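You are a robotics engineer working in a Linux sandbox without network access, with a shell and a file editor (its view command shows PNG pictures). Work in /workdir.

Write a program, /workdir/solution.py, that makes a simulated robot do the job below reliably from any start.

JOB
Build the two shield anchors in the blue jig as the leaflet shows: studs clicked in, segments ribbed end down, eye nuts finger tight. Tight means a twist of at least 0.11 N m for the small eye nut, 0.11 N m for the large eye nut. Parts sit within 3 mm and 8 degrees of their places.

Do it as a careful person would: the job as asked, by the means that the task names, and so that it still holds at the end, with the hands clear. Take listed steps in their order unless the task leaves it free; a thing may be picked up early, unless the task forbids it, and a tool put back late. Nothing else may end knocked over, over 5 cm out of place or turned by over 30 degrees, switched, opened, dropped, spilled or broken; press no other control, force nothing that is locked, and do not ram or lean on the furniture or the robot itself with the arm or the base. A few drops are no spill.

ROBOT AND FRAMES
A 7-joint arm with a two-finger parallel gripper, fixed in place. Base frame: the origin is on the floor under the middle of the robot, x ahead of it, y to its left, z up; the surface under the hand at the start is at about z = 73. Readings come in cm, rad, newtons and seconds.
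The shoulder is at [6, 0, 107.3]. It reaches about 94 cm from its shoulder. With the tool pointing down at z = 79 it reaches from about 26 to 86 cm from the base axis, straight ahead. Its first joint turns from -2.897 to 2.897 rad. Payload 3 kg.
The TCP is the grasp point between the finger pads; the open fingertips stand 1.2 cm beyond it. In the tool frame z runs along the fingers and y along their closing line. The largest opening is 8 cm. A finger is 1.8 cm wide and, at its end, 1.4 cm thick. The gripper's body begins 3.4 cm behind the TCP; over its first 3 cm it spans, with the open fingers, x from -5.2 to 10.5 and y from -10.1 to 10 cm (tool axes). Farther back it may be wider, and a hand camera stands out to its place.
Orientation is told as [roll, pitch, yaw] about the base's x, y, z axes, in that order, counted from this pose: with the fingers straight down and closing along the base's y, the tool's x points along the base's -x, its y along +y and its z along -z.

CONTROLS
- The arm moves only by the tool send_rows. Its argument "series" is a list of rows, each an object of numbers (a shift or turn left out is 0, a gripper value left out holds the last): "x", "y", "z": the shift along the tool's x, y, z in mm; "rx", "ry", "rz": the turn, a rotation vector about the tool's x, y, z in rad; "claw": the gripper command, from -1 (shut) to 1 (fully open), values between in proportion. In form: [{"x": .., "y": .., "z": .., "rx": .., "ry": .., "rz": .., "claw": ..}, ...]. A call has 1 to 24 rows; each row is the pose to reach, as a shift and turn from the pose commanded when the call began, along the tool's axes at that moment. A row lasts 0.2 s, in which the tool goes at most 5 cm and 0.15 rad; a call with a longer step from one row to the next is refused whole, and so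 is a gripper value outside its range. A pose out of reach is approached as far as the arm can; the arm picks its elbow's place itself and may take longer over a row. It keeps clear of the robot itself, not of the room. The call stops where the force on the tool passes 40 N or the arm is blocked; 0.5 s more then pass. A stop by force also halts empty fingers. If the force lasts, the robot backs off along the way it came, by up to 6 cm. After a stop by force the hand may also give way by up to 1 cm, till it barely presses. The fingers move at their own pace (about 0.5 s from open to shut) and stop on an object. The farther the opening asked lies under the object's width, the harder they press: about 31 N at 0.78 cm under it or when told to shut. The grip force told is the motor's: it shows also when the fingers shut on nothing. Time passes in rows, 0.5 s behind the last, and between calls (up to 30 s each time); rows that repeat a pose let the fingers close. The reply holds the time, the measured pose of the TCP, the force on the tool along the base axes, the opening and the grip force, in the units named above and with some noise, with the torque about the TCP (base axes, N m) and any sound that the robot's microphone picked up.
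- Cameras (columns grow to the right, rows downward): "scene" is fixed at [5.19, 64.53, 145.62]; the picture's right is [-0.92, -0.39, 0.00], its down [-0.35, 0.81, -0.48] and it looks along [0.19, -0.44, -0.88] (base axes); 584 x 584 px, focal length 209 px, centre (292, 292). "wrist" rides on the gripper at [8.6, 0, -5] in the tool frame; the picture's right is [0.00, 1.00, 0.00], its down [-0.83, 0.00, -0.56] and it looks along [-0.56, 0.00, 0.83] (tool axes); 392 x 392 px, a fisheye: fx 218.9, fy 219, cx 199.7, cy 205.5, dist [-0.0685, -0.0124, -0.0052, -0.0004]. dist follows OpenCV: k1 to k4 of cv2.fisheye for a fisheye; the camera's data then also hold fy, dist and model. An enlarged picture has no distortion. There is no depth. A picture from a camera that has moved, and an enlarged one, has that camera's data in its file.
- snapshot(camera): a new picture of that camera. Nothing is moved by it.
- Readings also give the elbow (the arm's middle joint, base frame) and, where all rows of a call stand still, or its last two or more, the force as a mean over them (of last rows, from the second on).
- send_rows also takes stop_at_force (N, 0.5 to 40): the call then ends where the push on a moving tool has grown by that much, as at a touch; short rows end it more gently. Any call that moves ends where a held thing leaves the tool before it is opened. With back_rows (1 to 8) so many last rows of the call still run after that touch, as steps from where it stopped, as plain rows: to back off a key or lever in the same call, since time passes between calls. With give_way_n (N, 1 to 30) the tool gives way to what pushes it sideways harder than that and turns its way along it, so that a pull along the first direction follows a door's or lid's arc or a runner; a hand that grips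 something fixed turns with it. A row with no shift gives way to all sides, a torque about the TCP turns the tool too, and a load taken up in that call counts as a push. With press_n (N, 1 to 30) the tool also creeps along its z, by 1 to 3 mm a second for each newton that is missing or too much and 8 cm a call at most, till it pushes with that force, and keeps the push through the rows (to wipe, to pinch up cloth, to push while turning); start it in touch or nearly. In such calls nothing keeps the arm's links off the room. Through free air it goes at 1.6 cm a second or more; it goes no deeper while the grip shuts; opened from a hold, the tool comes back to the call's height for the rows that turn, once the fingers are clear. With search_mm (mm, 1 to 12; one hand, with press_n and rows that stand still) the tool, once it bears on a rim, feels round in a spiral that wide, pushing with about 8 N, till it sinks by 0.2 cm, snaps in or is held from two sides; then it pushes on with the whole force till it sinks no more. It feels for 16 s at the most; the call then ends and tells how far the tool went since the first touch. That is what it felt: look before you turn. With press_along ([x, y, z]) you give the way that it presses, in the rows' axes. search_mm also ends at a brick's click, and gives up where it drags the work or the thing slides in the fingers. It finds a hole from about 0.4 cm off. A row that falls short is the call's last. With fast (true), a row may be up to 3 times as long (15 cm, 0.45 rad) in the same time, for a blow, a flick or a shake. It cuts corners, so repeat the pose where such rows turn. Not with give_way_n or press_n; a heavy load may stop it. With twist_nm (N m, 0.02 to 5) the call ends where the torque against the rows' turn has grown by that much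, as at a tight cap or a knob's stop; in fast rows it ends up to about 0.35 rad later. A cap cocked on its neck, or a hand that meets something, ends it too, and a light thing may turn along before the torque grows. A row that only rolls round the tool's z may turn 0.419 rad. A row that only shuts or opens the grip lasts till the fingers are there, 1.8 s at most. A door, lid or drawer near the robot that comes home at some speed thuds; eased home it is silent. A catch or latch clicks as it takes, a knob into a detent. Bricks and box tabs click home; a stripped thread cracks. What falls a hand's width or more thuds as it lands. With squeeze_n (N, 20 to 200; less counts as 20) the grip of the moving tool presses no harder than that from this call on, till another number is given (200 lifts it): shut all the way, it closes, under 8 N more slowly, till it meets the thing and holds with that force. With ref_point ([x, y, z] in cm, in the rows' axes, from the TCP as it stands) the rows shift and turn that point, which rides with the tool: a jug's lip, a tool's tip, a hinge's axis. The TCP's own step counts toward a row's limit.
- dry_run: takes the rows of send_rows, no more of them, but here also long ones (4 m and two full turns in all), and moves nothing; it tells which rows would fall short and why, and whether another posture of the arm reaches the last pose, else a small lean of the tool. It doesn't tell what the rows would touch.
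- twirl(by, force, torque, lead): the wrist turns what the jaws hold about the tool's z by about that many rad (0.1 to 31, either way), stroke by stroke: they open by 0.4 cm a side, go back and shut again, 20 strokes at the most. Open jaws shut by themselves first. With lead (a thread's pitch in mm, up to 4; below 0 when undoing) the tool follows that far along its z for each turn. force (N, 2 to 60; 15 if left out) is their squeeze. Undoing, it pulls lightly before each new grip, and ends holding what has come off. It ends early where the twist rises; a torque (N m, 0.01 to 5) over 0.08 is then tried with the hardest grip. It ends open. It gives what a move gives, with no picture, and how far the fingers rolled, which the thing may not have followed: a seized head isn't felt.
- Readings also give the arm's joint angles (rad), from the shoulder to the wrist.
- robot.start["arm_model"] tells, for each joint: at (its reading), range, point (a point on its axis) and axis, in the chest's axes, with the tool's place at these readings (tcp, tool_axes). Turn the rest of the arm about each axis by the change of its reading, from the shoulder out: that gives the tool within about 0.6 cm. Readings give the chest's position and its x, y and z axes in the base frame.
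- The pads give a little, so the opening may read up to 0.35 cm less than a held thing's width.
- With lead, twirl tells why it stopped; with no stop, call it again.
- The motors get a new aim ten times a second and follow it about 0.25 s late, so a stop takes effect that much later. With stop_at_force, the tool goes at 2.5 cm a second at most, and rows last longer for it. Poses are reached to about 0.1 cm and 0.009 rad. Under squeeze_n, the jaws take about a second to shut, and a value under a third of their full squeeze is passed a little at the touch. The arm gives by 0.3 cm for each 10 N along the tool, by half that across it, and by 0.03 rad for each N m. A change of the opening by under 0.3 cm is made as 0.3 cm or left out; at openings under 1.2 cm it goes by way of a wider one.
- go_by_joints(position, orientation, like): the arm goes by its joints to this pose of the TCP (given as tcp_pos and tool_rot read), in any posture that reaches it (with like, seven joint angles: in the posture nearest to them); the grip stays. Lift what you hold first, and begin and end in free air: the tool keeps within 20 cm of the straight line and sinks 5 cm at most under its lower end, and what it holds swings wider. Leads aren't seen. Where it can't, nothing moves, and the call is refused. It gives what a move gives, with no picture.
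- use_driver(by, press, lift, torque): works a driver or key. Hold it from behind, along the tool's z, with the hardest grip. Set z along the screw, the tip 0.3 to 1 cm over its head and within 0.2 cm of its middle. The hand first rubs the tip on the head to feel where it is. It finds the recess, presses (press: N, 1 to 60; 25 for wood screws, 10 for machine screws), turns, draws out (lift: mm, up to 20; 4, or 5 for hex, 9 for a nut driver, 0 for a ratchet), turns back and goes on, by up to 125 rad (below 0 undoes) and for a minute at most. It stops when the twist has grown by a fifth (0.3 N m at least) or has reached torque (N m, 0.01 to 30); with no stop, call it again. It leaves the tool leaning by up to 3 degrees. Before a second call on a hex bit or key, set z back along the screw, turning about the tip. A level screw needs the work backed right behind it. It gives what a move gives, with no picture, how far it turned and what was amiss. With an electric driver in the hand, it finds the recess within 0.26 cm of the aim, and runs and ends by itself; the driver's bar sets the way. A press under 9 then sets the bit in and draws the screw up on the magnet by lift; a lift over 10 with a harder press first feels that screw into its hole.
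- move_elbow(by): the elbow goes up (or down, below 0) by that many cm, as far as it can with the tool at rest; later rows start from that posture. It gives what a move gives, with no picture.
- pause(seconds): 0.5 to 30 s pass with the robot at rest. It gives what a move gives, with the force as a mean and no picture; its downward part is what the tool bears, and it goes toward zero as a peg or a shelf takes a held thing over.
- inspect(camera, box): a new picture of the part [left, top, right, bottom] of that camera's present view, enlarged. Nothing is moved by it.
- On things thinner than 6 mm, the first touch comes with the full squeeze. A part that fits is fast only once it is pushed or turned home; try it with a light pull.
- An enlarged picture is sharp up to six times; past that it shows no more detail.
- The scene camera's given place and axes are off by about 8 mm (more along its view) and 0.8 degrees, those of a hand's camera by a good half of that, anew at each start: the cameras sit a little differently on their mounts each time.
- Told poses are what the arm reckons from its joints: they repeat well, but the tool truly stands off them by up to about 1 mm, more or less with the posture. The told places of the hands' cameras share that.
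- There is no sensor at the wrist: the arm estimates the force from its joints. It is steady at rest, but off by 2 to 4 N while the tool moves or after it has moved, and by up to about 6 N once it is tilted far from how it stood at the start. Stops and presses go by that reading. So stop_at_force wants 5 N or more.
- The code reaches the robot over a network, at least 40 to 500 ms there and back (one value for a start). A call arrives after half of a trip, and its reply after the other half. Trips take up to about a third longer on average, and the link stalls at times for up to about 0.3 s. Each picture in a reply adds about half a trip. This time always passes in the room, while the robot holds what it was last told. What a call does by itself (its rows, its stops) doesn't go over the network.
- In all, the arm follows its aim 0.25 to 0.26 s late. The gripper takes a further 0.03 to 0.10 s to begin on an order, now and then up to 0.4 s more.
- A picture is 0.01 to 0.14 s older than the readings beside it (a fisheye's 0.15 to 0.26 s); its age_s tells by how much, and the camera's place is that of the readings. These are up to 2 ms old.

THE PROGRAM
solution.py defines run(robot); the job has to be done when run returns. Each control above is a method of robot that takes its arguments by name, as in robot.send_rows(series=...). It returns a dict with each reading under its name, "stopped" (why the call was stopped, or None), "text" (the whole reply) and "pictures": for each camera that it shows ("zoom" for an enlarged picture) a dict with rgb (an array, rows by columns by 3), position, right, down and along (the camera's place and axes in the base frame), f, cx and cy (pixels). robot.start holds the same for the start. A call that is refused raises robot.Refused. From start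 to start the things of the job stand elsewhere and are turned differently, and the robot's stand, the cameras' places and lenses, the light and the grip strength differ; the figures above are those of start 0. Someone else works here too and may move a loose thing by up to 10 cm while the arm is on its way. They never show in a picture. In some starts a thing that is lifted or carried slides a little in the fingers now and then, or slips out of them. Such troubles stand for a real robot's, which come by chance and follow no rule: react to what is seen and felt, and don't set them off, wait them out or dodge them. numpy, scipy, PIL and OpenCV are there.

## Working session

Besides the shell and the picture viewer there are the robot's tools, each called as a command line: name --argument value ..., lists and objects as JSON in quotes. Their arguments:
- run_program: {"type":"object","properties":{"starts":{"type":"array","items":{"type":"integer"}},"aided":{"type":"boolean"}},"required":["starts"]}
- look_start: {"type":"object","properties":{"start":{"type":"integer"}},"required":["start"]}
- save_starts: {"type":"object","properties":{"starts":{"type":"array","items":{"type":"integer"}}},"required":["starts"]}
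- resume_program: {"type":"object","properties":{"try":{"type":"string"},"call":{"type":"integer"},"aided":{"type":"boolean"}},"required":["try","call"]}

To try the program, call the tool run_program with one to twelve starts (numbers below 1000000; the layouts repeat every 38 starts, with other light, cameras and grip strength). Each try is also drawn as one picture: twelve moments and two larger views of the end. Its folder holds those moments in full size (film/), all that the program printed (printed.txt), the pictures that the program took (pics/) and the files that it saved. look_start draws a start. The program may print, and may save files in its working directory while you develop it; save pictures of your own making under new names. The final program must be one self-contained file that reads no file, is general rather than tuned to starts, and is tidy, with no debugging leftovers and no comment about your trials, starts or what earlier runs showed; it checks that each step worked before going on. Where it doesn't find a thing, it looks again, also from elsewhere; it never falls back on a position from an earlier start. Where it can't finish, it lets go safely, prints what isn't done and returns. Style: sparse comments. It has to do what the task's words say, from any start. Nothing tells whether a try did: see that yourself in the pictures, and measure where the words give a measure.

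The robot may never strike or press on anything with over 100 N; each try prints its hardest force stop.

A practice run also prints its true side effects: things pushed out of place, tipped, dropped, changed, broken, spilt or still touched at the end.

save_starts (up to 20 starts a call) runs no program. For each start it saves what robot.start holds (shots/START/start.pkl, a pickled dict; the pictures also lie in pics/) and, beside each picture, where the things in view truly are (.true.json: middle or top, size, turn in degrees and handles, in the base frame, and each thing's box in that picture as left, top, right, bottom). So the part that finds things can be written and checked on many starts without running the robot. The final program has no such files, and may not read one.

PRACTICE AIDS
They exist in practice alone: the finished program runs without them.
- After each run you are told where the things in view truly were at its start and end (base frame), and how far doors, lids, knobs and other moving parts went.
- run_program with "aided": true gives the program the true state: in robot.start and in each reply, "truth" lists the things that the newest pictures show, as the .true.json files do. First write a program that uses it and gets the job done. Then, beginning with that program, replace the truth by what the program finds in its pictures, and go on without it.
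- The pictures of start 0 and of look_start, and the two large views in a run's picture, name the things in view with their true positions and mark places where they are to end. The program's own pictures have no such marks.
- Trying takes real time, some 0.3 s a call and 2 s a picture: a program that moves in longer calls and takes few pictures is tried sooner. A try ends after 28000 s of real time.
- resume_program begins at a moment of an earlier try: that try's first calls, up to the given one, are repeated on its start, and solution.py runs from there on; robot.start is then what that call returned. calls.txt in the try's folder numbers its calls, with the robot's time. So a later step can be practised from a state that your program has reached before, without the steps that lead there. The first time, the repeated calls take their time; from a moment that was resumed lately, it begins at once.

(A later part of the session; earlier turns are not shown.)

```bash
cd /workdir && cat src/d_vision.py src/e_arm.py
```

```text
# ---------------------------------------------------------------- pictures and model fitting

class Picture:
    BINS = 8
    OUTSIDE = 255

    def __init__(self, data, mount=Pose(), fingers=None):
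        axes = np.array([data["right"], data["down"], data["along"]]).T
        self.told = Pose(data["position"], rot(rotvec(axes)))
        self.pose = self.told @ mount
        self.f, self.centre = data["f"], np.array([data["cx"], data["cy"]]) - 0.5
        self.fisheye = data["dist"] if data.get("model") == "fisheye" else None
        self.rgb = np.asarray(data["rgb"])
        self.size = np.array(self.rgb.shape[1::-1])
        self.fingers = fingers

    def pixels(self, points, pose=None):
        v = (pose or self.pose).local(points)
        if self.fisheye is None:
            return v[..., :2] / np.maximum(v[..., 2:], 0.1) * self.f + self.centre
        off = np.minimum(np.arctan2(norm(v[..., :2]), v[..., 2]), 1.4)
        off = off * np.polyval([*self.fisheye[::-1], 1], off * off)
        return unit(v[..., :2]) * off[..., None] * self.f + self.centre

    def shows(self, points, border=4):
        pixels = self.pixels(points)
        return np.all((pixels > border) & (pixels < self.size - 1 - border), -1)

    def scale(self, point):
        return self.f / max(self.pose.local(point)[2], 1)

    @property
    @functools.lru_cache(24)
    def tones(self):
        """Log brightness and two log colour ratios."""
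        smooth = cv2.GaussianBlur(self.rgb.astype('f4'), (0, 0), 0.8)
        tones = np.log(smooth + 25) @ np.float32([[0.3, 0.5, 0.2], [2, -2, 0], [0, 1.5, -1.5]]).T
        tones[..., 1:] = cv2.GaussianBlur(tones[..., 1:], (0, 0), 0.9)
        return tones

    @property
    @functools.lru_cache(1)
    def gradient(self):
        gx, gy = (cv2.Sobel(self.tones, -1, *order, scale=1 / 8) for order in ((1, 0), (0, 1)))
        a, b = np.sum(gx * gx - gy * gy, -1), 2 * np.sum(gx * gy, -1)
        return np.sqrt(np.hypot(a, b)), np.arctan2(b, a) / 2

    def grain(self):
        return max(float(np.percentile(self.gradient[0], 35)), 0.0025)

    def gaps(self):
        """For each edge direction, the distance to the nearest such edge in quarter pixels."""
        strength, angle = self.gradient
        strength = np.maximum(strength - 0.5 * cv2.GaussianBlur(strength, (0, 0), 3), 0) / self.grain
        dx, dy = (np.int16(30 * strength * f(angle)) for f in (np.cos, np.sin))
        edge = cv2.Canny(dx, dy, 45, 110, L2gradient=True) > 0
        gaps = np.full((self.BINS, *edge.shape), self.OUTSIDE, np.uint8)
        for k in range(self.BINS):
            alike = edge & (np.cos(2 * (angle - k * np.pi / self.BINS)) > np.cos(42 * DEG))
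            gap = cv2.distanceTransform(np.uint8(~alike), cv2.DIST_L2, 3)
            gaps[k, 2:-2, 2:-2] = 4 * np.minimum(gap, 63)[2:-2, 2:-2]
        return gaps

    def blank(self, bodies):
        """Keeps the edges of these bodies, of which only a board's base counts as ground, out of the votes."""
        mask = np.zeros(self.rgb.shape[:2], np.uint8)
        for body in bodies:
            for solid in body.shape.solids[body.shape.kind == "board":]:
                points = body.pose(solid.surface(max(0.5, body.shape.reach / 10)))
                points = points[self.pose.local(points)[:, 2] > 2]
                if len(points):
                    cv2.fillConvexPoly(mask, cv2.convexHull(np.int32(self.pixels(points))), 1)
        self.gaps[:, cv2.dilate(mask, np.ones((5, 5))) > 0] = self.OUTSIDE

    def clutter(self, points):
        """How strongly edges of differing directions meet at each point; masked where it isn't seen."""
        pixels, shown = self.pixels(points), self.shows(points, 6)
        scale = self.scale(points[shown].mean(0)) if shown.any() else 1
        strength, angle = self.gradient
        weight = np.clip(strength / self.grain / 3 - 1, 0, 2) * (self.gaps[0] != self.OUTSIDE)
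        total, cos, sin = (cv2.GaussianBlur(weight * x, (0, 0), scale) for x in (1, np.cos(2 * angle), np.sin(2 * angle)))
        return np.ma.array(self.sample(total - np.hypot(cos, sin), pixels) * scale / 2,
                           mask=~shown | (self.sample(self.gaps[0], pixels) == self.OUTSIDE))

    def colour(self, body, others=()):
        """The body's brightness against the whole picture, and its warmth."""
        points = body.points[::len(body.shape.points) // 150 + 1]
        points = points[self.shows(points) & self.clear(points, [body, *others])]
        if not len(points):
            return None
        tones = np.median(self.sample(self.tones, self.pixels(points)[None])[0], axis=0)
        return tones[0] - np.median(self.tones[::8, ::8, 0]), tones[1] + tones[2]

    def sample(self, image, pixels):
        return cv2.remap(image, np.float32(pixels), None, cv2.INTER_LINEAR, borderMode=cv2.BORDER_REPLICATE)

    def normals(self, points, tangents):
        along = unit(self.pixels(points + 0.01 * tangents) - self.pixels(points))
        return along[:, ::-1] * (1, -1)

    def clear(self, points, others):
        seen = np.ones(len(points), bool)
        for other in others:
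            seen &= ~other.hides(points, self.pose.p, -0.06)
        if self.fingers:
            seen &= ~self.fingers.hides(points, self.pose.p, 0.04)
        return seen

    def outline(self, body, others=()):
        points, tangents = body.shape.edges(body.pose.local(self.pose.p))
        points, tangents = body.pose(points), tangents @ body.pose.R.T
        seen = self.clear(points, others)
        return points[seen], tangents[seen]

    def match(self, points, tangents, reach):
        """Pixels to the nearest good edge across each tangent, its quality, and pixels per cm of shift."""
        pixels, normals = self.pixels(points), self.normals(points, tangents)
        reach = max(2.0, reach * self.scale(points.mean(0)))
        steps = np.arange(-np.ceil(2 * reach) - 2, np.ceil(2 * reach) + 2.1, 0.5)
        line = pixels[:, None] + normals[:, None] * steps[:, None]
        along = normals[:, None, ::-1] * (1, -1)
        profile = sum(self.sample(self.tones, line + k * along) for k in (-3, -1.5, 0, 1.5, 3)) / 5
        slope = norm(profile[:, 2:] - profile[:, :-2])
        left, mid, right, steps = slope[:, :-2], slope[:, 1:-1], slope[:, 2:], steps[2:-2]
        quality = ((mid > left) & (mid >= right)) * mid ** 2 / (mid ** 2 + (2.5 * self.grain) ** 2)
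        best = np.argmax(quality * mid ** 0.3 * np.exp(-0.5 * (steps / reach) ** 2), 1)
        at = np.arange(len(best)), best
        offsets = steps[best] + np.clip(0.25 * (right - left)[at] / ((2 * mid - left - right)[at] + 1e-9), -1, 1)
        gain = np.stack([np.sum((self.pixels(points + 0.01 * e) - pixels) * normals, 1) for e in np.eye(3)], 1)
        return offsets, quality[at], gain * 100

    def votes(self, points, tangents, shifts, blur):
        """Edge support for the points at each shift, and how many of them lie in the picture."""
        normals = self.normals(points, tangents)
        bins = np.round(np.arctan2(normals[:, 1], normals[:, 0]) * self.BINS / np.pi).astype('i4') % self.BINS
        x, y, z = np.float32(self.pose.local(points)).T[:, None] + np.float32(shifts @ self.pose.R).T[..., None]
        zoom = np.float32(self.f) / np.maximum(z, 1)
        width, height = map(int, self.size)
        cols = np.clip(x * zoom + np.float32(self.centre[0] + 0.5), 0, width - 1).astype('i4')
        rows = np.clip(y * zoom + np.float32(self.centre[1] + 0.5), 0, height - 1).astype('i4')
        gaps = self.gaps.take((bins * height + rows) * width + cols)
        sigma = 4 * max(1.0, blur * self.scale(points.mean(0)))
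        worth = np.exp(-0.5 * (np.arange(256, dtype='f4') / np.float32(sigma)) ** 2)
        worth[self.OUTSIDE] = 0
        return worth.take(gaps).sum(1), np.sum(gaps != self.OUTSIDE, 1)


def grid(reach, step):
    axes = [np.arange(-round(r / step), round(r / step) + 1) * step for r in reach]
    return np.stack(np.meshgrid(*axes, indexing='ij'), -1).reshape(-1, len(reach))


def thin(points, tangents, count):
    keep = np.linspace(0, len(points) - 1, min(count, len(points))).astype(int)
    return points[keep], tangents[keep]


def slide(body, pictures, shifts, blur, others=(), count=90):
    """The body at the shift that the pictures' edges support best."""
    votes, seen = np.zeros(len(shifts)), np.full(len(shifts), 0.15 * count)
    for picture in pictures:
        points, tangents = picture.outline(body, others)
        near = picture.shows(points, -norm(shifts).max() * picture.scale(body.middle))
        if near.sum() > 8:
            more = picture.votes(*thin(points[near], tangents[near], count), shifts, blur)
            votes, seen = votes + more[0], seen + more[1]
    best = np.argmax(votes / seen)
    return Body(body.shape, body.pose.shifted(shifts[best]), (votes / seen)[best])


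def edge_rows(picture, points, tangents, reach):
    """Robustly weighted least-squares terms of the edges in one picture, and their agreement."""
    offsets, quality, gain = picture.match(points, tangents, reach)
    scale = picture.scale(points.mean(0))
    sigma = max(0.7, 0.5 * reach * scale)
    weight = np.sqrt(quality / (1 + (offsets / sigma) ** 2) * min(1, 50 / len(points))) / sigma
    agreement = quality * np.exp(-0.5 * (offsets / max(0.9, 0.02 * scale)) ** 2)
    return gain * weight[:, None], offsets * weight, agreement


def fit(body, pictures, spread, others=(), reach=0.25, axes=np.eye(3)):
    """Fits the pose to the edges. Spread is its prior error: shifts and turns along the given axes."""
    prior, pose = body.pose, body.pose
    frame = np.kron(np.eye(2), axes.T) / np.array(spread)[:, None]
    slack = np.zeros((len(pictures), 3))
    stiffness = np.repeat([25.0] * (len(pictures) - 1) + [100.0], 3)
    for k, part in enumerate((1, 1, 0.6, 0.6, 0.35, 0.2, 0.1, 0.1)):
        if k % 3 == 0:
            outlines = [picture.outline(Body(body.shape, pose), others) for picture in pictures]
            outlines = [(pose.local(points), tangents @ pose.R) for points, tangents in outlines]
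        middle = pose(body.shape.middle)
        rows = [np.c_[frame, np.zeros((6, slack.size))], np.c_[np.zeros((slack.size, 6)), np.diag(stiffness)]]
        goals = [frame @ np.r_[body.middle - middle, rotvec(prior.R @ pose.R.T)], -stiffness * slack.ravel()]
        agreement = [np.zeros(10)]
        for n, (picture, (points, tangents)) in enumerate(zip(pictures, outlines)):
            points, tangents = pose(points) + slack[n], tangents @ pose.R.T
            inside = picture.shows(points)
            if inside.sum() > 8:
                gain, offsets, agree = edge_rows(picture, points[inside], tangents[inside], max(reach * part, 0.03))
                rows.append(np.c_[gain, np.cross(points[inside] - middle, gain), np.kron(np.eye(len(slack))[n], gain)])
                goals.append(offsets)
                agreement.append(agree)
        A, b = np.concatenate(rows), np.concatenate(goals)
        step = np.linalg.solve(A.T @ A, A.T @ b)
        pose = pose.turned(rot(step[3:6]), middle).shifted(step[:3])
        slack += step[6:].reshape(-1, 3)
    if body.shape.kind in ROUND:
        pose.R = turn_onto(prior.z, pose.z) @ prior.R
    return Body(body.shape, pose, np.concatenate(agreement).mean())


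def best_of(bodies):
    return max(bodies, key=lambda body: body.score)


def calibrate(jig, jig_pictures, finger_pictures):
    """The wrist camera's true pose on its told one, and the jig, from views of the jig and the fingers."""
    targets = [(p, jig, 1.6) for p in jig_pictures]
    targets += [(p, Body(finger_edges(opening), p.fingers.pose), 1.2) for p, opening in finger_pictures]
    mount, pose, slack = Pose(), jig.pose, np.zeros((len(targets), 3))
    for picture, _ in finger_pictures:
        picture.fingers = None

    def placed(body):
        return Body(JIG, pose) if body is jig else body

    def adjust(terms):
        nonlocal mount, pose, slack
        spread = np.array([1.0] * 3 + [0.015] * 3 + [5, 5, 0.3, 0.002, 0.002, 0.1])
        stiffness = np.repeat([16.0 if body is jig else 60.0 for _, body, _ in targets], 3)
        rows = [np.diag(np.r_[1 / spread, stiffness])]
        error = np.r_[mount.p, rotvec(mount.R), pose.p - jig.pose.p, rotvec(pose.R @ jig.pose.R.T)]
        trust = 1 / np.sqrt(1 + np.repeat(norm(slack), 3) ** 2 * (stiffness / 3) ** 2)
        rows[0][12:] *= trust[:, None]
        goals = [-np.r_[error / spread, stiffness * trust * slack.ravel()]]
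        for n, ((picture, body, _), (points, gain, offsets)) in enumerate(zip(targets, terms)):
            turned = gain @ picture.pose.R
            of_jig = np.c_[gain, np.cross(points - pose.p, gain)] * (body is jig)
            rows.append(np.c_[-turned, -np.cross(picture.pose.local(points), turned), of_jig,
                              np.kron(np.eye(len(slack))[n], gain)])
            goals.append(offsets)
        A, b = np.concatenate(rows), np.concatenate(goals)
        step = np.linalg.solve(A.T @ A, A.T @ b)
        mount = mount @ Pose(step[:3], rot(step[3:6]))
        pose = pose.turned(rot(step[9:12])).shifted(step[6:9])
        slack = slack + step[12:].reshape(-1, 3)
        for picture, _, _ in targets:
            picture.pose = picture.told @ mount

    for wide in (1, 0.5, 0.2):
        for n, (picture, body, far) in enumerate(targets):
            step = wide * far / 12
            shifts = grid((wide * far, wide * far, wide * far / 3), step) * (1, 1, 4)
            shifts = shifts @ turn_onto(EZ, body.pose.p - picture.pose.p).T
            slack[n] = slide(placed(body), [picture], shifts, step).pose.p - placed(body).pose.p
        for reach in (0.2, 0.15, 0.1, 0.06, 0.04, 0.03):
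            terms, scores = [], []
            for n, (picture, body, _) in enumerate(targets):
                points, tangents = body.shape.edges(placed(body).pose.local(picture.pose.p))
                points, tangents = placed(body).pose(points) + slack[n], tangents @ placed(body).pose.R.T
                inside = picture.shows(points)
                gain, offsets, agreement = edge_rows(picture, points[inside], tangents[inside], reach)
                terms.append((points[inside], gain, offsets))
                scores.append(agreement.mean())
            adjust(terms)
    return mount, Body(JIG, pose, np.median(scores) * (np.median(norm(slack)) < 0.15))


def search(guesses, pictures, shifts, spread, others=(), axes=np.eye(3), keep=3):
    """Slides each guess over the shifts, and fits the most promising ones."""
    step = np.sort(norm(shifts - shifts[0]))[1]
    found = sorted((slide(guess, pictures, shifts, 0.6 * step, others) for guess in guesses), key=lambda b: -b.score)
    return best_of(fit(body, pictures, spread, others, 1.2 * step, axes) for body in found[:keep])


# ---------------------------------------------------------------- the robot

class Arm:
    def __init__(self, robot):
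        self.robot, self.kin = robot, Kinematics(robot.start)
        self.sounds = []
        self.read(robot.start)
        self.aim = self.tool
        self.lens = Picture(robot.start["pictures"]["wrist"])
        self.told_mount, self.looks = self.tool.inv() @ self.lens.told, 1
        self.mount = Pose()

    def read(self, reply):
        self.reply = reply
        self.tool = Pose(reply["tcp_pos"], Rotation.from_euler("xyz", reply["tool_rot"]).as_matrix() @ TOOL_DOWN)
        self.q = np.array(reply["joint angles"])
        self.opening = reply["gripper_width"]
        self.force = np.array(reply["wrist_force"])
        self.sounds += [line for line in reply["text"].splitlines() if line.startswith("heard")]
        return reply

    def heard(self, sound):
        return any(sound in line for line in self.sounds)

    @property
    def camera(self):
        return self.told_mount @ self.mount

    def rows(self, poses, opening=None, **options):
        """Sends the poses as rows; false if the tool was stopped or fell short."""
        series = []
        for pose in poses:
            step = self.aim.inv() @ pose
            series.append(dict(zip(("x", "y", "z", "rx", "ry", "rz"), map(float, [*10 * step.p, *rotvec(step.R)]))))
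            if opening is not None:
                series[-1]["claw"] = float(np.clip(opening / 4 - 1, -1, 1))
        reply = self.read(self.robot.send_rows(series=series, **options))
        done = not reply["stopped"] and "out of reach" not in reply["text"]
        self.aim = poses[-1] if done and "press_n" not in options else self.tool
        return done

    def move(self, goal, speed=15.0, **options):
        while True:
            turn = norm(rotvec(goal.R @ self.aim.R.T))
            count = int(max(norm(goal.p - self.aim.p) / (0.2 * speed), turn / 0.13)) + 1
            done = self.rows([self.aim.toward(goal, (k + 1) / count) for k in range(min(count, 24))], **options)
            if count <= 24 or not done:
                return done

    def trim(self):
        """Takes the present lag behind the commanded pose as lasting, as it does on a way that goes on."""
        self.aim = self.tool

    def grip(self, opening, **options):
        return self.rows([self.aim], opening, **options)

    def swing(self, goal, q):
        angles = Rotation.from_matrix(goal.R @ TOOL_DOWN).as_euler("xyz")
        reply = self.read(self.robot.go_by_joints(position=goal.p.tolist(), orientation=angles.tolist(),
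                                                  like=q.tolist()))
        self.aim = self.tool if reply["stopped"] else goal
        return not reply["stopped"]

    def viewpoint(self, target, distance, R, above=0.0):
        """The tool pose with axes R whose camera sees the target that angle above its middle."""
        return Pose(target - R @ self.camera(distance * rot(above * EX) @ EZ), R)

    def look(self, centre, radius):
        self.lens.pose = self.tool @ self.camera
        across = turn_onto(EZ, centre - self.lens.pose.p)
        pixels = self.lens.pixels(centre + radius * heading(np.arange(8) * np.pi / 4) @ across.T)
        middle = np.clip((pixels.min(0) + pixels.max(0)) / 2, 35, self.lens.size - 35)
        half = np.clip(np.ptp(pixels, axis=0).max() / 2, 33, min(*middle, *self.lens.size - middle))
        reply = self.robot.inspect(camera="wrist", box=[*map(float, middle - half), *map(float, middle + half)])
        picture = Picture(reply["pictures"]["zoom"], self.mount)
        self.looks += 1
        self.told_mount = self.told_mount.toward(self.tool.inv() @ picture.told, 1 / self.looks)
        picture.fingers = Body(Hand(self.opening), picture.told @ self.told_mount.inv())
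        return picture
```

```bash
cd /workdir && cat src/f_find.py src/g_plan.py
```

```text
# ---------------------------------------------------------------- finding things

SURE, SEEN, STILL_THERE = 0.6, 0.48, 0.4


def floor_grid(frame, xs, ys, step):
    x, y = np.meshgrid(np.arange(*xs, step), np.arange(*ys, step))
    return frame(np.dstack([x, y, 0 * x]))


def best_rectangle(mask, step, half, yaws, allowed):
    """The score, cell and yaw of the rectangle that stands out best in a map."""
    reach = int((norm(half) + 4) / step)
    u, v = np.meshgrid(*[np.arange(-reach, reach + 1) * step] * 2)
    found = []
    for yaw in yaws:
        beyond = np.maximum(np.abs(u * np.cos(yaw) + v * np.sin(yaw)) - half[0],
                            np.abs(v * np.cos(yaw) - u * np.sin(yaw)) - half[1])
        inside, around = beyond < 0, (beyond >= 0) & (beyond < 3)
        scores = cv2.filter2D(np.float32(mask), -1, inside / inside.sum() - around / around.sum()) * allowed
        found.append((scores.max(), np.unravel_index(scores.argmax(), scores.shape), yaw))
    return max(found)


def spot_jig(pictures, kin):
    """The jig's rough pose from its blue plate, with y pointing away from the robot."""
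    cells = floor_grid(Pose((TABLE_Z + 1.5) * EZ), (-40, 100), (-90, 90), 0.5)
    found = []
    for picture in pictures:
        rgb = picture.sample(np.float32(picture.rgb), picture.pixels(cells)) + 4
        blue = np.clip(4 * np.log(rgb[..., 2] / rgb[..., 0]) - 1, 0, 1) * picture.shows(cells)
        score, cell, yaw = best_rectangle(blue, 0.5, (10.5, 3.8), np.arange(36) * 5 * DEG,
                                          np.abs(kin.radius(cells) - 58) < 28)
        if score > 0.15:
            points = cells[blue > min(0.5, blue.max() / 2)]
            points = points[np.all(np.abs(Pose(cells[cell], rot(yaw * EZ)).local(points)) < (18, 7, 1), 1)]
            middle, sides, angle = cv2.minAreaRect(np.float32([cells[cell], *points])[:, :2].copy())
            yaw = (angle + 90 * (sides[0] < sides[1])) * DEG
            yaw += np.pi * (np.sin(kin.bearing(middle) - yaw) < 0)
            found.append(Body(JIG, Pose((*middle, TABLE_Z), rot(yaw * EZ)), score))
    return best_of(found) if found else None


def find_boards(frame, pictures):
    cells = floor_grid(frame, BENCH_X, BENCH_Y, 0.5)
    warmth = np.ma.median(np.ma.array([p.sample(p.tones, p.pixels(cells))[..., 1:].sum(-1) for p in pictures],
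                                      mask=[~p.shows(cells) for p in pictures]), axis=0)
    wood = np.clip(4 * (warmth - np.ma.median(warmth)) - 0.5, 0, 1).filled(0)
    boards = []
    for shape, side in zip(BOARDS, (-1, 1)):
        _, cell, yaw = best_rectangle(wood, 0.5, (11.5, 11), np.arange(-45, 45, 3) * DEG,
                                      frame.local(cells)[..., 0] * side > 0)
        guesses = [Body(shape, Pose(cells[cell], frame.R @ rot((yaw + (quarter + fine) * DEG) * EZ)))
                   for quarter in (0, 90, 180, 270) for fine in (-4, -2, 0, 2, 4)]
        views = [p for p in pictures if p.shows(cells[cell], -100)]
        boards.append(search(guesses, views, grid((2.4, 2.4, 0), 0.3), (1, 1, 0.05, 0.002, 0.002, 0.05), keep=2))
    return boards


def find_leaflet(frame, pictures):
    guesses = [Body(LEAFLET, frame @ Pose((0, 22, 0.7), rot(yaw * DEG * EZ) @ rot(60 * DEG * EX)))
               for yaw in range(-21, 22, 3)]
    return search(guesses, pictures, grid((20, 10, 0), 0.5) @ frame.R.T, (1, 1, 0.2, 0.02, 0.01, 0.05), axes=frame.R)


def find_chest(frame, pictures):
    guess = Body(CHEST, frame @ Pose((BENCH_X[0] - 2, 0, 21)))
    return search([guess], pictures, grid((5, 8, 5), 0.5) @ frame.R.T, (1, 1, 1, 0.002, 0.002, 0.01))


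def home_places(board, shape):
    """Where a part stands in its holder."""
    places = {"stud": [(7.5, 8, BOARD_TOP)], "washer": [(7, 0, BOARD_TOP + 0.8)],
              "segment": [(x, 8.1 - shape.middle[0], BOARD_TOP) for x in SLOTS_X]}
    return [board.pose @ Pose(p, rot(90 * DEG * EZ)) for p in places.get(shape.kind, [])]


def resting(shape, R):
    return Pose((*-(R @ shape.middle)[:2], -(shape.points @ R[2]).min()), R)


def rests(shape, usual):
    """The poses in which a part can lie on level ground, its middle over the origin."""
    upright = (0 * EX, 1)
    ways = {"stud": ([], [(92.5 * EX, 36), upright]),
            "segment": ([(0 * EX, 12)], [(-90 * EY, 36), (88 * EY, 36)]),
            "band": ([upright], [(90 * EX, 18), (30 * EX, 8)]),
            "ferrule": ([upright], [(180 * EX, 1), (90 * EX, 18), (30 * EX, 8)]),
            "washer": ([upright], [(25 * EX, 8)]),
            "eye nut": ([(106 * EX, 20)], [(0 * EX, 12)])}[shape.kind][not usual]
    for tilt, count in ways:
        for turn in spins(count):
            yield resting(shape, turn.R @ rot(tilt * DEG))


def lay_downs(shape):
    """Sets of poses in which a part can be put down, the handiest first."""
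    ways = {"stud": [[92.5 * EY, -92.5 * EY]], "segment": [[0 * EY], [-90 * EY, 88 * EY]],
            "eye nut": [[106 * EX, -106 * EX], [0 * EX]], "ferrule": [[0 * EY], [103 * EY, -103 * EY], [180 * EY]]}
    return [[resting(shape, turn.R @ rot(tilt * DEG)) for tilt in tilts for turn in spins(12)]
            for tilts in ways.get(shape.kind, [[0 * EY]])]


def levelled(body):
    """A body that is nearly upright is taken to be quite so."""
    R = turn_onto(body.pose.z, EZ) if body.pose.z[2] > np.cos(5 * DEG) else np.eye(3)
    return Body(body.shape, body.pose.turned(R, body.middle), body.score)


def centred(held):
    """A body in the tool frame as the closing fingers square it up."""
    R = held.pose.R
    if held.shape.kind in ROUND:
        R = R @ rot(np.arctan2(-R[1, 0], R[1, 1]) * EZ)
    if held.shape.kind == "eye nut" and abs(R[1, 0]) > 0.7:
        R = turn_onto(R[:, 2], R[:, 2] * (1, 0, 1)) @ R
    else:
        across = R[:, np.abs(R[1]).argmax()]
        R = turn_onto(across, across * EY) @ R
    return Body(held.shape, Pose(held.middle * (1, 0, 1) - R @ held.shape.middle, R))


def rest_variants(body):
    """The body, and the ways in which it may be propped up on an edge."""
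    if body.shape.kind in ("stud", "segment"):
        if body.pose.z[2] > 0.9:
            return [body.turned(a * DEG * EZ) for a in ((0, -12, 12) if body.shape.kind == "segment" else (0,))]
        return [body.turned(a * DEG * unit(np.cross(body.pose.z, EZ))) for a in (0, -9, 9, -18, 18)]
    tilt = (14 if body.shape.kind == "eye nut" else 22) * DEG
    return [body] + [body.turned(tilt * heading(a)) for a in np.arange(8) * np.pi / 4]


def rest_spread(body):
    standing = body.shape.kind in ("stud", "segment") and body.pose.z[2] > 0.99
    return (0.4, 0.4, 0.06, 0.012, 0.012, 0.3) if standing else (0.4, 0.4, 0.2, 0.15, 0.15, 0.2)


def busy_places(pictures, cells, limit):
    """Places on the ground where something seems to lie, the plainest first."""
    logs = np.ma.array([np.ma.log(picture.clutter(cells + EZ) + 0.02) for picture in pictures])
    busy = np.ma.exp(logs.mean(0)).filled(0)
    left = busy.copy()
    while left.max() > limit:
        peak = cells[np.unravel_index(left.argmax(), left.shape)]
        centre = cells[(norm(cells - peak) < 5.5) & (left > limit)].mean(0)
        centre = centre if norm(centre - peak) < 3 else peak
        left[norm(cells - centre) < 4.5] = 0
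        yield centre


def sightings(shape, usual, pictures, cells, count):
    """Rough poses on the ground cells at which the pictures suggest the part."""
    poses = list(rests(shape, usual))
    votes, seen = np.zeros((len(poses), len(cells))), np.full((len(poses), len(cells)), 20.0)
    for picture in pictures:
        shown = np.flatnonzero(picture.shows(cells, -10))
        if len(shown):
            centre = cells[shown].mean(0)
            for k, pose in enumerate(poses):
                points, tangents = thin(*shape.edges(pose.local(picture.pose.p - centre)), 50)
                more = picture.votes(pose(points) + centre, tangents @ pose.R.T, cells[shown] - centre, 0.2)
                votes[k, shown] += more[0]
                seen[k, shown] += more[1]
    scores = votes / seen
    for _ in range(count * bool(poses)):
        k, cell = np.unravel_index(scores.argmax(), scores.shape)
        yield Body(shape, poses[k].shifted(cells[cell]), scores[k, cell])
        alike = [norm(rotvec(pose.R @ poses[k].R.T)) < 1.6 for pose in poses]
        scores[np.ix_(alike, norm(cells - cells[cell]) < 2)] = 0


def settle(guess, pictures, others):
    spread = rest_spread(guess)
    return search(rest_variants(guess), pictures, grid((0.45, 0.45, 3 * spread[2]), 0.15), spread, others, keep=2)


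def looks_right(body, pictures, others, table_warmth):
    colours = [colour for colour in (picture.colour(body, others) for picture in pictures) if colour]
    brightness, warmth = np.mean(colours or [(0, 0)], 0) - (0, table_warmth)
    return {"bronze": warmth > 0.1, "black": brightness < -0.3 and warmth < 0.3,
            "steel": brightness > -0.45 and warmth < 0.3}[body.shape.finish]


def overlap(part, other):
    """Whether a part claims the room of another body."""
    if norm(part.middle - other.middle) > part.shape.reach + other.shape.reach:
        return False
    if other.shape.kind not in PARTS[0]:
        return np.mean(other.distance(part.points + 0.2 * EZ) < -0.1) > 0.05
    return norm(part.middle - other.middle) < 1 or max(np.mean(part.distance(other.points) < 0.05),
                                                       np.mean(other.distance(part.points) < 0.05)) > 0.1


# ---------------------------------------------------------------- planning

SAFE_HEIGHT = 16.5
PAD_MIDDLE, PAD_HALF = 0.32, 0.88
BACK_OFF = Pose(-4.5 * EZ)

Grasp = collections.namedtuple("Grasp", "pose width slack cost")
Station = collections.namedtuple("Station", "cost index pose hover q")
Pick = collections.namedtuple("Pick", "cost part station width opening squeeze floor low")


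class Relief:
    """The heights of all things on the table, widened by each of the margins."""
    CELL = 0.15
    MARGINS = (0.15, 0.3, 0.6, 1.2, 2.4)

    def __init__(self, frame, bodies):
        self.frame = frame @ Pose((-72, -40, 0))
        self.size = np.int32(np.array([144, 100]) / self.CELL)
        heights = np.zeros(self.size.prod(), "f4")
        for body in bodies:
            np.maximum.at(heights, *self.cells(body.points))
        layers = [heights.reshape(self.size)]
        for growth in np.diff([0, *self.MARGINS]):
            reach = round(growth / self.CELL)
            disc = norm(grid((reach, reach), 1)).reshape(2 * reach + 1, -1) < reach + 0.45
            layers.append(cv2.dilate(layers[-1], np.uint8(disc)))
        self.heights = np.reshape(layers[1:], (len(self.MARGINS), -1))

    def cells(self, points):
        local = np.float32(self.frame.local(points))
        cell = np.clip(np.int32(local[..., :2] / self.CELL), 0, self.size - 1)
        return cell[..., 0] * self.size[1] + cell[..., 1], local[..., 2]

    def depths(self, points):
        """For each margin, how far each point lies under the relief."""
        cells, z = self.cells(points)
        return self.heights[:, cells] - z


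def grasps(shape, for_fitting):
    """Tool poses in the part's frame. Slack is how far the fingers may be raised off an obstacle."""
    found = []

    def add(leans, turns, x, z, edge, width, slack, cost=0.0):
        for lean, turn in itertools.product({s * a * DEG for a in leans for s in (-1, 1)}, turns):
            R = rot(turn * DEG * EZ) @ rot(lean * EY) @ TOOL_DOWN
            pad = np.array([x, 0, z + edge * PAD_HALF * (abs(np.cos(lean)) + abs(np.sin(lean)))])
            found.append(Grasp(Pose(pad - PAD_MIDDLE * R[:, 2], R), width, slack,
                               cost + 1.5 * abs(abs(lean) - leans[0] * DEG)))

    upright = range(0, 91, 15)
    if shape.kind == "stud":
        add(upright, [0], 0, shape.height - 1.9, 0, 2 * shape.rim, 0.5)
        add((90, 75, 60), [0], 0, shape.height - 4.0, 0, 2 * shape.rim, 0.5, 1.2)
    elif shape.kind == "segment":
        corner = shape.rim * heading(SEGMENT_HALF)
        add(upright[:-1], (0, 180), corner[0] + 0.2, shape.height - 1.15, 1, 2 * corner[1], 0.3)
        add([90], (0, 180), corner[0], shape.height - 1.35, 1, 2 * corner[1], 0.75, 1.2)
        if not for_fitting:
            back = shape.inner * np.cos(SEGMENT_HALF)
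            add(upright[:4], (90, 270), (back + shape.rim) / 2, shape.height - 2, 1, shape.rim - back, 0.5, 1)
            add((90, 75, 105, 60, 120), (0, 180), corner[0], 4.8, 0, 2 * corner[1], 0.75, 1)
    elif shape.kind == "eye nut":
        for turns, cost in (((90, 270), 0), ((78, 102, 258, 282), 0.5)):
            add((90, 75, 105, 60, 120), turns, 0, 0.25 * shape.unit + PAD_HALF, -1, 2 * shape.rim, 0.4, cost)
        add(upright[:3], (0, 180), 0, 6.1 * shape.unit - PAD_MIDDLE, 0, 1.6 * shape.unit, 0)
        if not for_fitting:
            add((90, *range(30, 151, 15)), (90, 270), 0, 3.56 * shape.unit, 0, 7.4 * shape.unit, 0.6, 1.5)
            add((90, *range(30, 151, 15)), (90, 270), 0, 1.2 * shape.unit, -1, 2 * shape.rim, 0.6, 0.5)
    else:
        lowest, slack = (-0.5, 0.7) if shape.kind == "washer" else (0.2, 0.35)
        add(upright, [0], 0, lowest, 1, 2 * shape.rim, slack)
        if not for_fitting:
            add((180, 165, 150, 135), [0], 0, shape.height - lowest, -1, 2 * shape.rim, slack)
    return sorted(found, key=lambda grasp: grasp.cost)


def placed(poses, points):
    return np.array([pose(points) for pose in poses])


class Planner:
    PALM = np.concatenate([box.surface(1.1) for box in Hand.BODY])
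    BALL = np.array([-EZ, *[np.cos(a) * heading(k * np.pi / 4) - np.sin(a) * EZ for a in (0, 0.8) for k in range(8)]])
    FINGER_COSTS = np.array([2.0, 0.8, 0.0])
    PALM_COSTS = np.array([0.0, 0.4, 1.2, np.inf])

    def __init__(self, kin, frame, bodies):
        self.kin, self.frame, self.relief = kin, frame, Relief(frame, bodies)

    def palm_costs(self, poses):
        depths = self.relief.depths(placed(poses, self.PALM))[2:].max(-1)
        return self.PALM_COSTS[np.sum(depths > -0.45, 0)]

    def links_clear(self, q):
        _, R, joints, axes = self.kin.forward(q)
        elbow, wrist, last = joints[:, 3], joints[:, 5], joints[:, 6]
        balls = [(wrist + part * (elbow - wrist), 6.5) for part in (0, 0.15, 0.3, 0.5)]
        balls += [(wrist + side * 7 * axes[:, 5], 5.5) for side in (-1, 1)]
        balls += [(last + along * R[:, :, 2], 5.0) for along in (-3, -7, -11.5)]
        points = np.concatenate([centre[:, None] + radius * self.BALL for centre, radius in balls], 1)
        return self.relief.depths(points)[-1].max(-1) < -1

    def station(self, poses, load, costs=0.0, back_off=False):
        """The cheapest of the tool poses that can be reached straight down from a safe height."""
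        costs = costs + self.palm_costs(poses)
        if back_off:
            costs = costs + self.palm_costs([pose @ BACK_OFF for pose in poses])
        indices = np.flatnonzero(np.isfinite(costs))
        if not len(indices):
            return None
        poses = [poses[k] for k in indices]
        q, strain = self.kin.postures(poses)
        hovers = [x.shifted(max(self.frame.p[2] + SAFE_HEIGHT - x(load)[:, 2].min(), 4) * EZ) for x in poses]
        q_hover, ok = self.kin.solve(hovers, q)
        if back_off:
            ok &= self.kin.solve([pose @ BACK_OFF for pose in poses], q)[1]
        total = np.where(ok & self.links_clear(q), costs[indices] + (strain + self.kin.strain(q_hover)) / 2, np.inf)
        k = total.argmin()
        return Station(total[k], indices[k], poses[k], hovers[k], q_hover[k]) if np.isfinite(total[k]) else None

    def take(self, part, grasp):
        """The best way to come down on the part with this grasp."""
        turns = spins(24 if part.shape.kind in ROUND else 1)
        poses = [part.pose @ turn @ grasp.pose for turn in turns]
        poses = [pose for pose in poses if pose.z[2] < 0.1 and abs(pose.R[2, 1]) < 0.6]
        if not poses:
            return None
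        openings = [min(grasp.width + gap, 8) for gap in (2.0, 1.2, 0.8)]
        depths = [self.relief.depths(placed(poses, Hand(opening).points))[:3].max(-1) for opening in openings]
        depths = np.concatenate(depths) + 0.1
        lifts = np.maximum(depths, 0)
        costs = np.where(lifts <= grasp.slack, 2 * lifts + np.tile(self.FINGER_COSTS, 3)[:, None], np.inf)
        choice = costs.argmin(0)
        depths = depths[choice, np.arange(len(poses))]
        poses = [pose.shifted(max(depth, 0) * EZ) for pose, depth in zip(poses, depths)]
        tilts = [2 * abs(pose.R[2, 1]) for pose in poses]
        station = self.station(poses, Hand(8).points, costs.min(0) + tilts)
        if not station:
            return None
        depth = depths[station.index]
        squeeze = 20 if part.shape.kind == "segment" and part.pose.z[2] > 0.9 else 200
        return Pick(grasp.cost + station.cost, part, station, grasp.width, openings[choice[station.index] // 3],
                    squeeze, station.pose.p[2] + min(depth, 0), depth > 0.5)

    def put(self, held, seats):
        """The best way to bring a held body, given in the tool frame, to one of the seats."""
        poses = [seat @ held.pose.inv() for seat in seats]
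        return self.station(poses, np.r_[held.points, Hand(8).points], back_off=True)

    def plan(self, part, seats, for_fitting=True):
        best = None
        for grasp in grasps(part.shape, for_fitting):
            if best and grasp.cost >= best.cost:
                break
            pick = self.take(part, grasp)
            if pick and (not best or pick.cost < best.cost):
                put = self.put(Body(part.shape, grasp.pose.inv()), seats)
                if put and (not best or pick.cost + put.cost < best.cost):
                    best = pick._replace(cost=pick.cost + put.cost)
        return best

    def free_spots(self, count):
        """Places on the table with the most room around them, in easy reach."""
        cells = floor_grid(self.frame, (-34, 44), (-24, 22), 1.0)
        free = self.relief.depths(cells)[2] < 0.3
        room = ndimage.distance_transform_edt(np.pad(free, 1))[1:-1, 1:-1]
        merit = np.minimum(room, 9) - 0.5 * np.maximum(np.abs(self.kin.radius(cells) - 56) - 14, 0)
        for _ in range(count):
            spot = cells[np.unravel_index(merit.argmax(), merit.shape)]
            merit[norm(cells - spot) < 6] = -np.inf
            yield spot

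    def intrusion(self, postures, load):
        """How far the hand and its load come into the widest relief on the joints' way."""
        q = np.concatenate([np.linspace(a, b, 20) for a, b in zip(postures, postures[1:])])
        poses = [Pose(p, R) for p, R in zip(*self.kin.forward(q)[:2])]
        depths = self.relief.depths(placed(poses, np.r_[self.PALM, load]))[2:].max(-1)
        allowed = np.maximum(depths[:, [0, -1]].max(1, keepdims=True) + 0.2, -1.5)
        return max((depths - allowed).max(), 0) + 3 * (not self.links_clear(q).all())

    def route(self, start, goal, load):
        """Postures from start to goal, by way of higher and nearer ones where the direct way isn't clear."""
        routes = [[start, goal]]
        ends = [self.kin.pose(q) for q in routes[0]]
        hub = self.frame((0, -8, 0))
        for rise, inward in ((5, 0.0), (5, 0.15), (10, 0.05), (10, 0.3), (18, 0.3), (18, 0.7)):
            if not self.intrusion(routes[-1], load):
                return routes[-1]
            vias = [end.shifted(rise * EZ + inward * (hub - end.p) * (1, 1, 0)) for end in ends]
            routes.append([start, *self.kin.solve(vias, routes[0])[0], goal])
        return min(routes, key=lambda route: self.intrusion(route, load))
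```

```bash
cd /workdir && cat src/h_bench.py src/i_scout.py
```

```text
# ---------------------------------------------------------------- the bench

EMPTY = 0.4


class Lost(Exception):
    """A part isn't as it should be; carries a message and the place to look at."""


class Stuck(Exception):
    """The job can't go on."""


class Bench:
    """What is known about the things on the table, and the arm's ways among them."""

    def __init__(self, arm):
        self.arm, self.kin = arm, arm.kin
        self.frame = Pose((55, 0, TABLE_Z), rot(-90 * DEG * EZ))
        self.fixed, self.loose, self.built = [], [], []
        self.held = None
        self.planned = None, None

    @property
    def bodies(self):
        return self.fixed + self.loose + self.built

    @property
    def planner(self):
        state = [self.frame, *self.bodies]
        if self.planned[0] != state:
            self.planned = state, Planner(self.kin, self.frame, self.bodies)
        return self.planned[1]

    @property
    def load(self):
        points = Hand(self.arm.opening).points
        return np.r_[points, self.held.points[::3]] if self.held else points

    def around(self, point, but=None):
        return [body for body in self.bodies if body is not but and body.shape.kind not in ("leaflet", "chest")
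                and norm(body.middle - point) < body.shape.reach + 9]

    def missing(self):
        """How many parts of each shape are unaccounted for."""
        needed = {shape: 3 if kind == "segment" else 1 for parts in PARTS for kind, shape in parts.items()}
        return collections.Counter(needed) - collections.Counter(body.shape for body in self.loose + self.built)

    def rise(self):
        arm = self.arm
        lack = self.frame.p[2] + SAFE_HEIGHT - arm.aim(self.load)[:, 2].min()
        if lack > 0.5 and not arm.move(arm.aim.shifted(lack * EZ)) and not arm.reply["stopped"]:
            lack = self.frame.p[2] + SAFE_HEIGHT - arm.aim(self.load)[:, 2].min()
            arm.move(arm.aim.shifted(lack * (EZ - 0.4 * heading(self.kin.bearing(arm.aim.p)))))

    def travel(self, goal, q):
        self.rise()
        postures = self.planner.route(self.arm.q, q, self.load)
        for k in range(1, len(postures)):
            self.leg(postures[k - 1], postures[k], goal if k == len(postures) - 1 else None)

    def leg(self, start, end, goal=None):
        self.check_hold()
        change = np.abs(end - start).max()
        if change < 2:
            try:
                arrived = self.arm.swing(goal or self.kin.pose(end), end)
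                self.check_hold()
                if not arrived:
                    raise Stuck(f"the arm was stopped on its way: {self.arm.reply['stopped']}")
                return
            except self.arm.robot.Refused as refusal:
                if change < 0.3:
                    raise Stuck(f"the arm found no way: {refusal}") from refusal
        self.leg(start, (start + end) / 2)
        self.leg((start + end) / 2, end, goal)

    def go(self, poses):
        """Goes to the first of the poses that is in easy reach."""
        q, strain = self.kin.postures(poses)
        costs = strain + 0.25 * np.arange(len(poses)) + self.planner.palm_costs(poses)
        k = np.where(self.planner.links_clear(q), costs, np.inf).argmin()
        if np.isfinite(costs[k]):
            self.travel(poses[k], q[k])
        return np.isfinite(costs[k])

    def check_hold(self):
        if self.held and self.arm.opening < EMPTY:
            raise Lost(f"the {self.held.shape.name} slipped out", self.arm.tool.p)


# ---------------------------------------------------------------- looking around

class Scout:
    """Finds the jig, the furniture and the loose parts with the wrist camera."""
    JIG_VIEWS = ((0, -25, 24, 0), (0, 15, 27, 10), (-70, -10, 24, 0), (70, -10, 24, 0), (150, -25, 26, 0),
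                 (0, 0, 20, 0))
    EYES = [(x, -8, 42) for x in (-28, -8, 12, 32)]
    TILES = [(x, y, 2) for x in (-33, -9, 15, 39) for y in (-12, 15)]

    def __init__(self, bench):
        self.bench, self.arm, self.kin = bench, bench.arm, bench.kin
        self.boards, self.warmth = [], 0.0

    def put_eye(self, eye):
        bearing = self.kin.bearing(eye)
        eye = eye + heading(bearing) * (np.clip(self.kin.radius(eye), 35, 62) - self.kin.radius(eye))
        axes = [tool_axes(bearing, lean * DEG) for lean in (-10, 0, 10)]
        return self.bench.go([self.arm.viewpoint(eye - back * heading(bearing), 0, R) for back in (0, 10) for R in axes])

    def tour(self, eyes, sights):
        """Pictures of each sight, a centre and a radius, from the eyes nearest to it."""
        pictures = [[] for _ in sights]
        for eye in sorted(eyes, key=lambda eye: norm(eye - self.arm.tool.p)):
            near = [k for k, (centre, _) in enumerate(sights)
                    if norm(eye - centre) < np.sort(norm(eyes - centre))[1] + 4]
            if near and self.put_eye(eye):
                for k in near:
                    pictures[k].append(self.arm.look(*sights[k]))
        return pictures

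    def spot_jig(self):
        arm = self.arm
        pictures = [Picture(data) for data in arm.robot.start["pictures"].values()]
        for bearing in (0, 45, 90, -45, -90, 0):
            jig = spot_jig(pictures, self.kin)
            if jig:
                axes = [tool_axes(self.kin.bearing(jig.middle), lean * DEG) for lean in (-15, -5, 5)]
                self.bench.go([arm.viewpoint(jig.middle, 40, R) for R in axes])
                jig = spot_jig([arm.look(jig.middle, 17)], self.kin)
                if jig:
                    yield jig
            self.put_eye(self.kin.shoulder + 40 * heading(bearing * DEG) + 12 * EZ)
            pictures = [Picture(arm.robot.snapshot(camera="wrist")["pictures"]["wrist"])]

    def find_jig(self):
        """Measures the jig, and with it how the camera sits on the hand."""
        arm, bench = self.arm, self.bench
        for jig in self.spot_jig():
            bench.frame, bench.fixed = jig.pose, [jig]
            of_fingers, of_jig = [], []
            for opening in (3, 8):
                arm.grip(opening)
                of_fingers += [(arm.look(arm.tool(side * (opening / 2 + 0.5) * EY), 1.8), arm.opening)
                               for side in (-1, 1)]
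            ends = jig.pose([(-7.5, 0, 2.5), (7.5, 0, 2.5)])
            for yaw, lean, distance, above in self.JIG_VIEWS:
                axes = [tool_axes(self.kin.bearing(jig.middle) + yaw * DEG, (lean + more) * DEG) for more in (0, 10, 20)]
                if bench.go([arm.viewpoint(jig.pose(5 * EZ), distance, R, above * DEG) for R in axes]):
                    of_jig += [arm.look(end, 5.5) for end in ends]
            for x in (26, -22):
                if self.put_eye(jig.pose((x, -8, 36))):
                    of_jig += [arm.look(end, 5.5) for end in ends]
            for picture, _ in of_fingers:
                picture.fingers.pose = picture.told @ arm.told_mount.inv()
            mount, jig = calibrate(jig, of_jig, of_fingers)
            if jig.score > 0.3:
                arm.mount, bench.frame, bench.fixed = mount, jig.pose, [jig]
                return
        raise Stuck("the jig wasn't found")

    def survey(self, shift, limit):
        """Takes stock of the whole table anew."""
        bench, frame = self.bench, self.bench.frame
        eyes = frame(np.add(self.EYES, shift))
        sights = [((0, 28, 13), 30), ((BENCH_X[0] - 8, 6, 21), 17), *[(tile, 15) for tile in self.TILES]]
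        of_leaflet, of_chest, *tiles = self.tour(eyes, [(frame(centre), radius) for centre, radius in sights])
        tiles = sum(tiles, [])
        self.warmth = np.median([np.median(tile.tones[..., 1:].sum(-1)) for tile in tiles])
        self.boards = find_boards(frame, tiles)
        bench.fixed = [Body(JIG, frame), *self.boards, find_leaflet(frame, of_leaflet), find_chest(frame, of_chest)]
        bench.loose = []
        self.collect(tiles, eyes, floor_grid(frame, BENCH_X, BENCH_Y, 0.5), limit)

    def search_near(self, place):
        frame = Pose((*place[:2], self.bench.frame.p[2]), rot(self.kin.bearing(place) * EZ))
        eyes = frame([(-14, -9, 38), (-14, 9, 38)])
        x, y, _ = self.bench.frame.local(place)
        xs, ys = np.clip((x - 17, x + 17), *BENCH_X), np.clip((y - 17, y + 17), *BENCH_Y)
        self.collect(self.tour(eyes, [(frame(2 * EZ), 16)])[0], eyes, floor_grid(self.bench.frame, xs, ys, 0.5), 0.5)

    def complete(self):
        """Surveys the table from changing places while a part is missing."""
        for shift, limit in (((0, 0, 0), 0.7), ((4, 12, -2), 0.4), ((-2, -8, -4), 0.25)):
            if self.bench.missing():
                self.survey(shift, limit)

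    def ground(self, cells):
        """The cells raised onto the plates and racks under them."""
        cells = np.c_[cells[:, :2], np.full(len(cells), self.bench.frame.p[2])]
        heights = np.zeros(len(cells))
        for body, height in itertools.product(self.bench.fixed[:3], (BOARD_TOP, PLATE_TOP, RACK_TOP)):
            heights[body.distance(cells + (height - 0.1) * EZ) < 0] = height
        return cells + heights[:, None] * EZ

    def collect(self, pictures, eyes, cells, limit):
        """Looks closely wherever the pictures show something, and takes note of the missing parts among it."""
        bench, known = self.bench, list(self.bench.loose)
        for picture in pictures:
            picture.blank([*bench.bodies, picture.fingers])
        homes = [Body(shape, pose) for shape in bench.missing() for pose in home_places(self.boards[shape.size], shape)
                 if norm(cells - pose.p).min() < 3]
        sites = list(itertools.islice(busy_places(pictures, cells, limit), 30))
        sights = [(site + 2 * EZ, 8) for site in sites]
        for home in homes:
            if all(norm(home.middle - centre) > 4 for centre, _ in sights):
                sights.append((home.middle, 7))
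        views, found = self.tour(eyes, sights), []

        def note(bodies, close_ups):
            found.extend(body for body in bodies
                         if body.score > SEEN and looks_right(body, close_ups, bench.fixed[:3], self.warmth))
            choose(SURE)

        def choose(least):
            bench.loose = list(known)
            for body in sorted(found, key=lambda body: -body.score - 0.03 * body.shape.reach):
                if body.score > least and bench.missing()[body.shape]:
                    if not any(overlap(body, other) for other in bench.loose + bench.built):
                        bench.loose.append(levelled(body))

        for home in homes:
            close_ups = views[np.argmin([norm(home.middle - centre) for centre, _ in sights])]
            note([search([home], close_ups, grid((0.3, 0.3, 0), 0.1), rest_spread(home), bench.fixed[:3])], close_ups)
        for usual, (site, close_ups) in itertools.product((True, False), zip(sites, views)):
            others = bench.around(site)
            for picture in close_ups if bench.missing() else []:
                picture.blank(others)
            ground = self.ground(site + grid((5.1, 5.1, 0), 0.3))
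            guesses = [guess for shape in bench.missing() for guess in sightings(shape, usual, close_ups, ground, 2)]
            for guess in sorted(guesses, key=lambda guess: -guess.score)[:8]:
                if guess.score > 0.3 and not any(overlap(guess, part) for part in bench.loose if part.score > 0.7):
                    body = settle(guess, close_ups, others)
                    note([body] * (not any(overlap(body, other) for other in bench.fixed)), close_ups)
        choose(SEEN)
```

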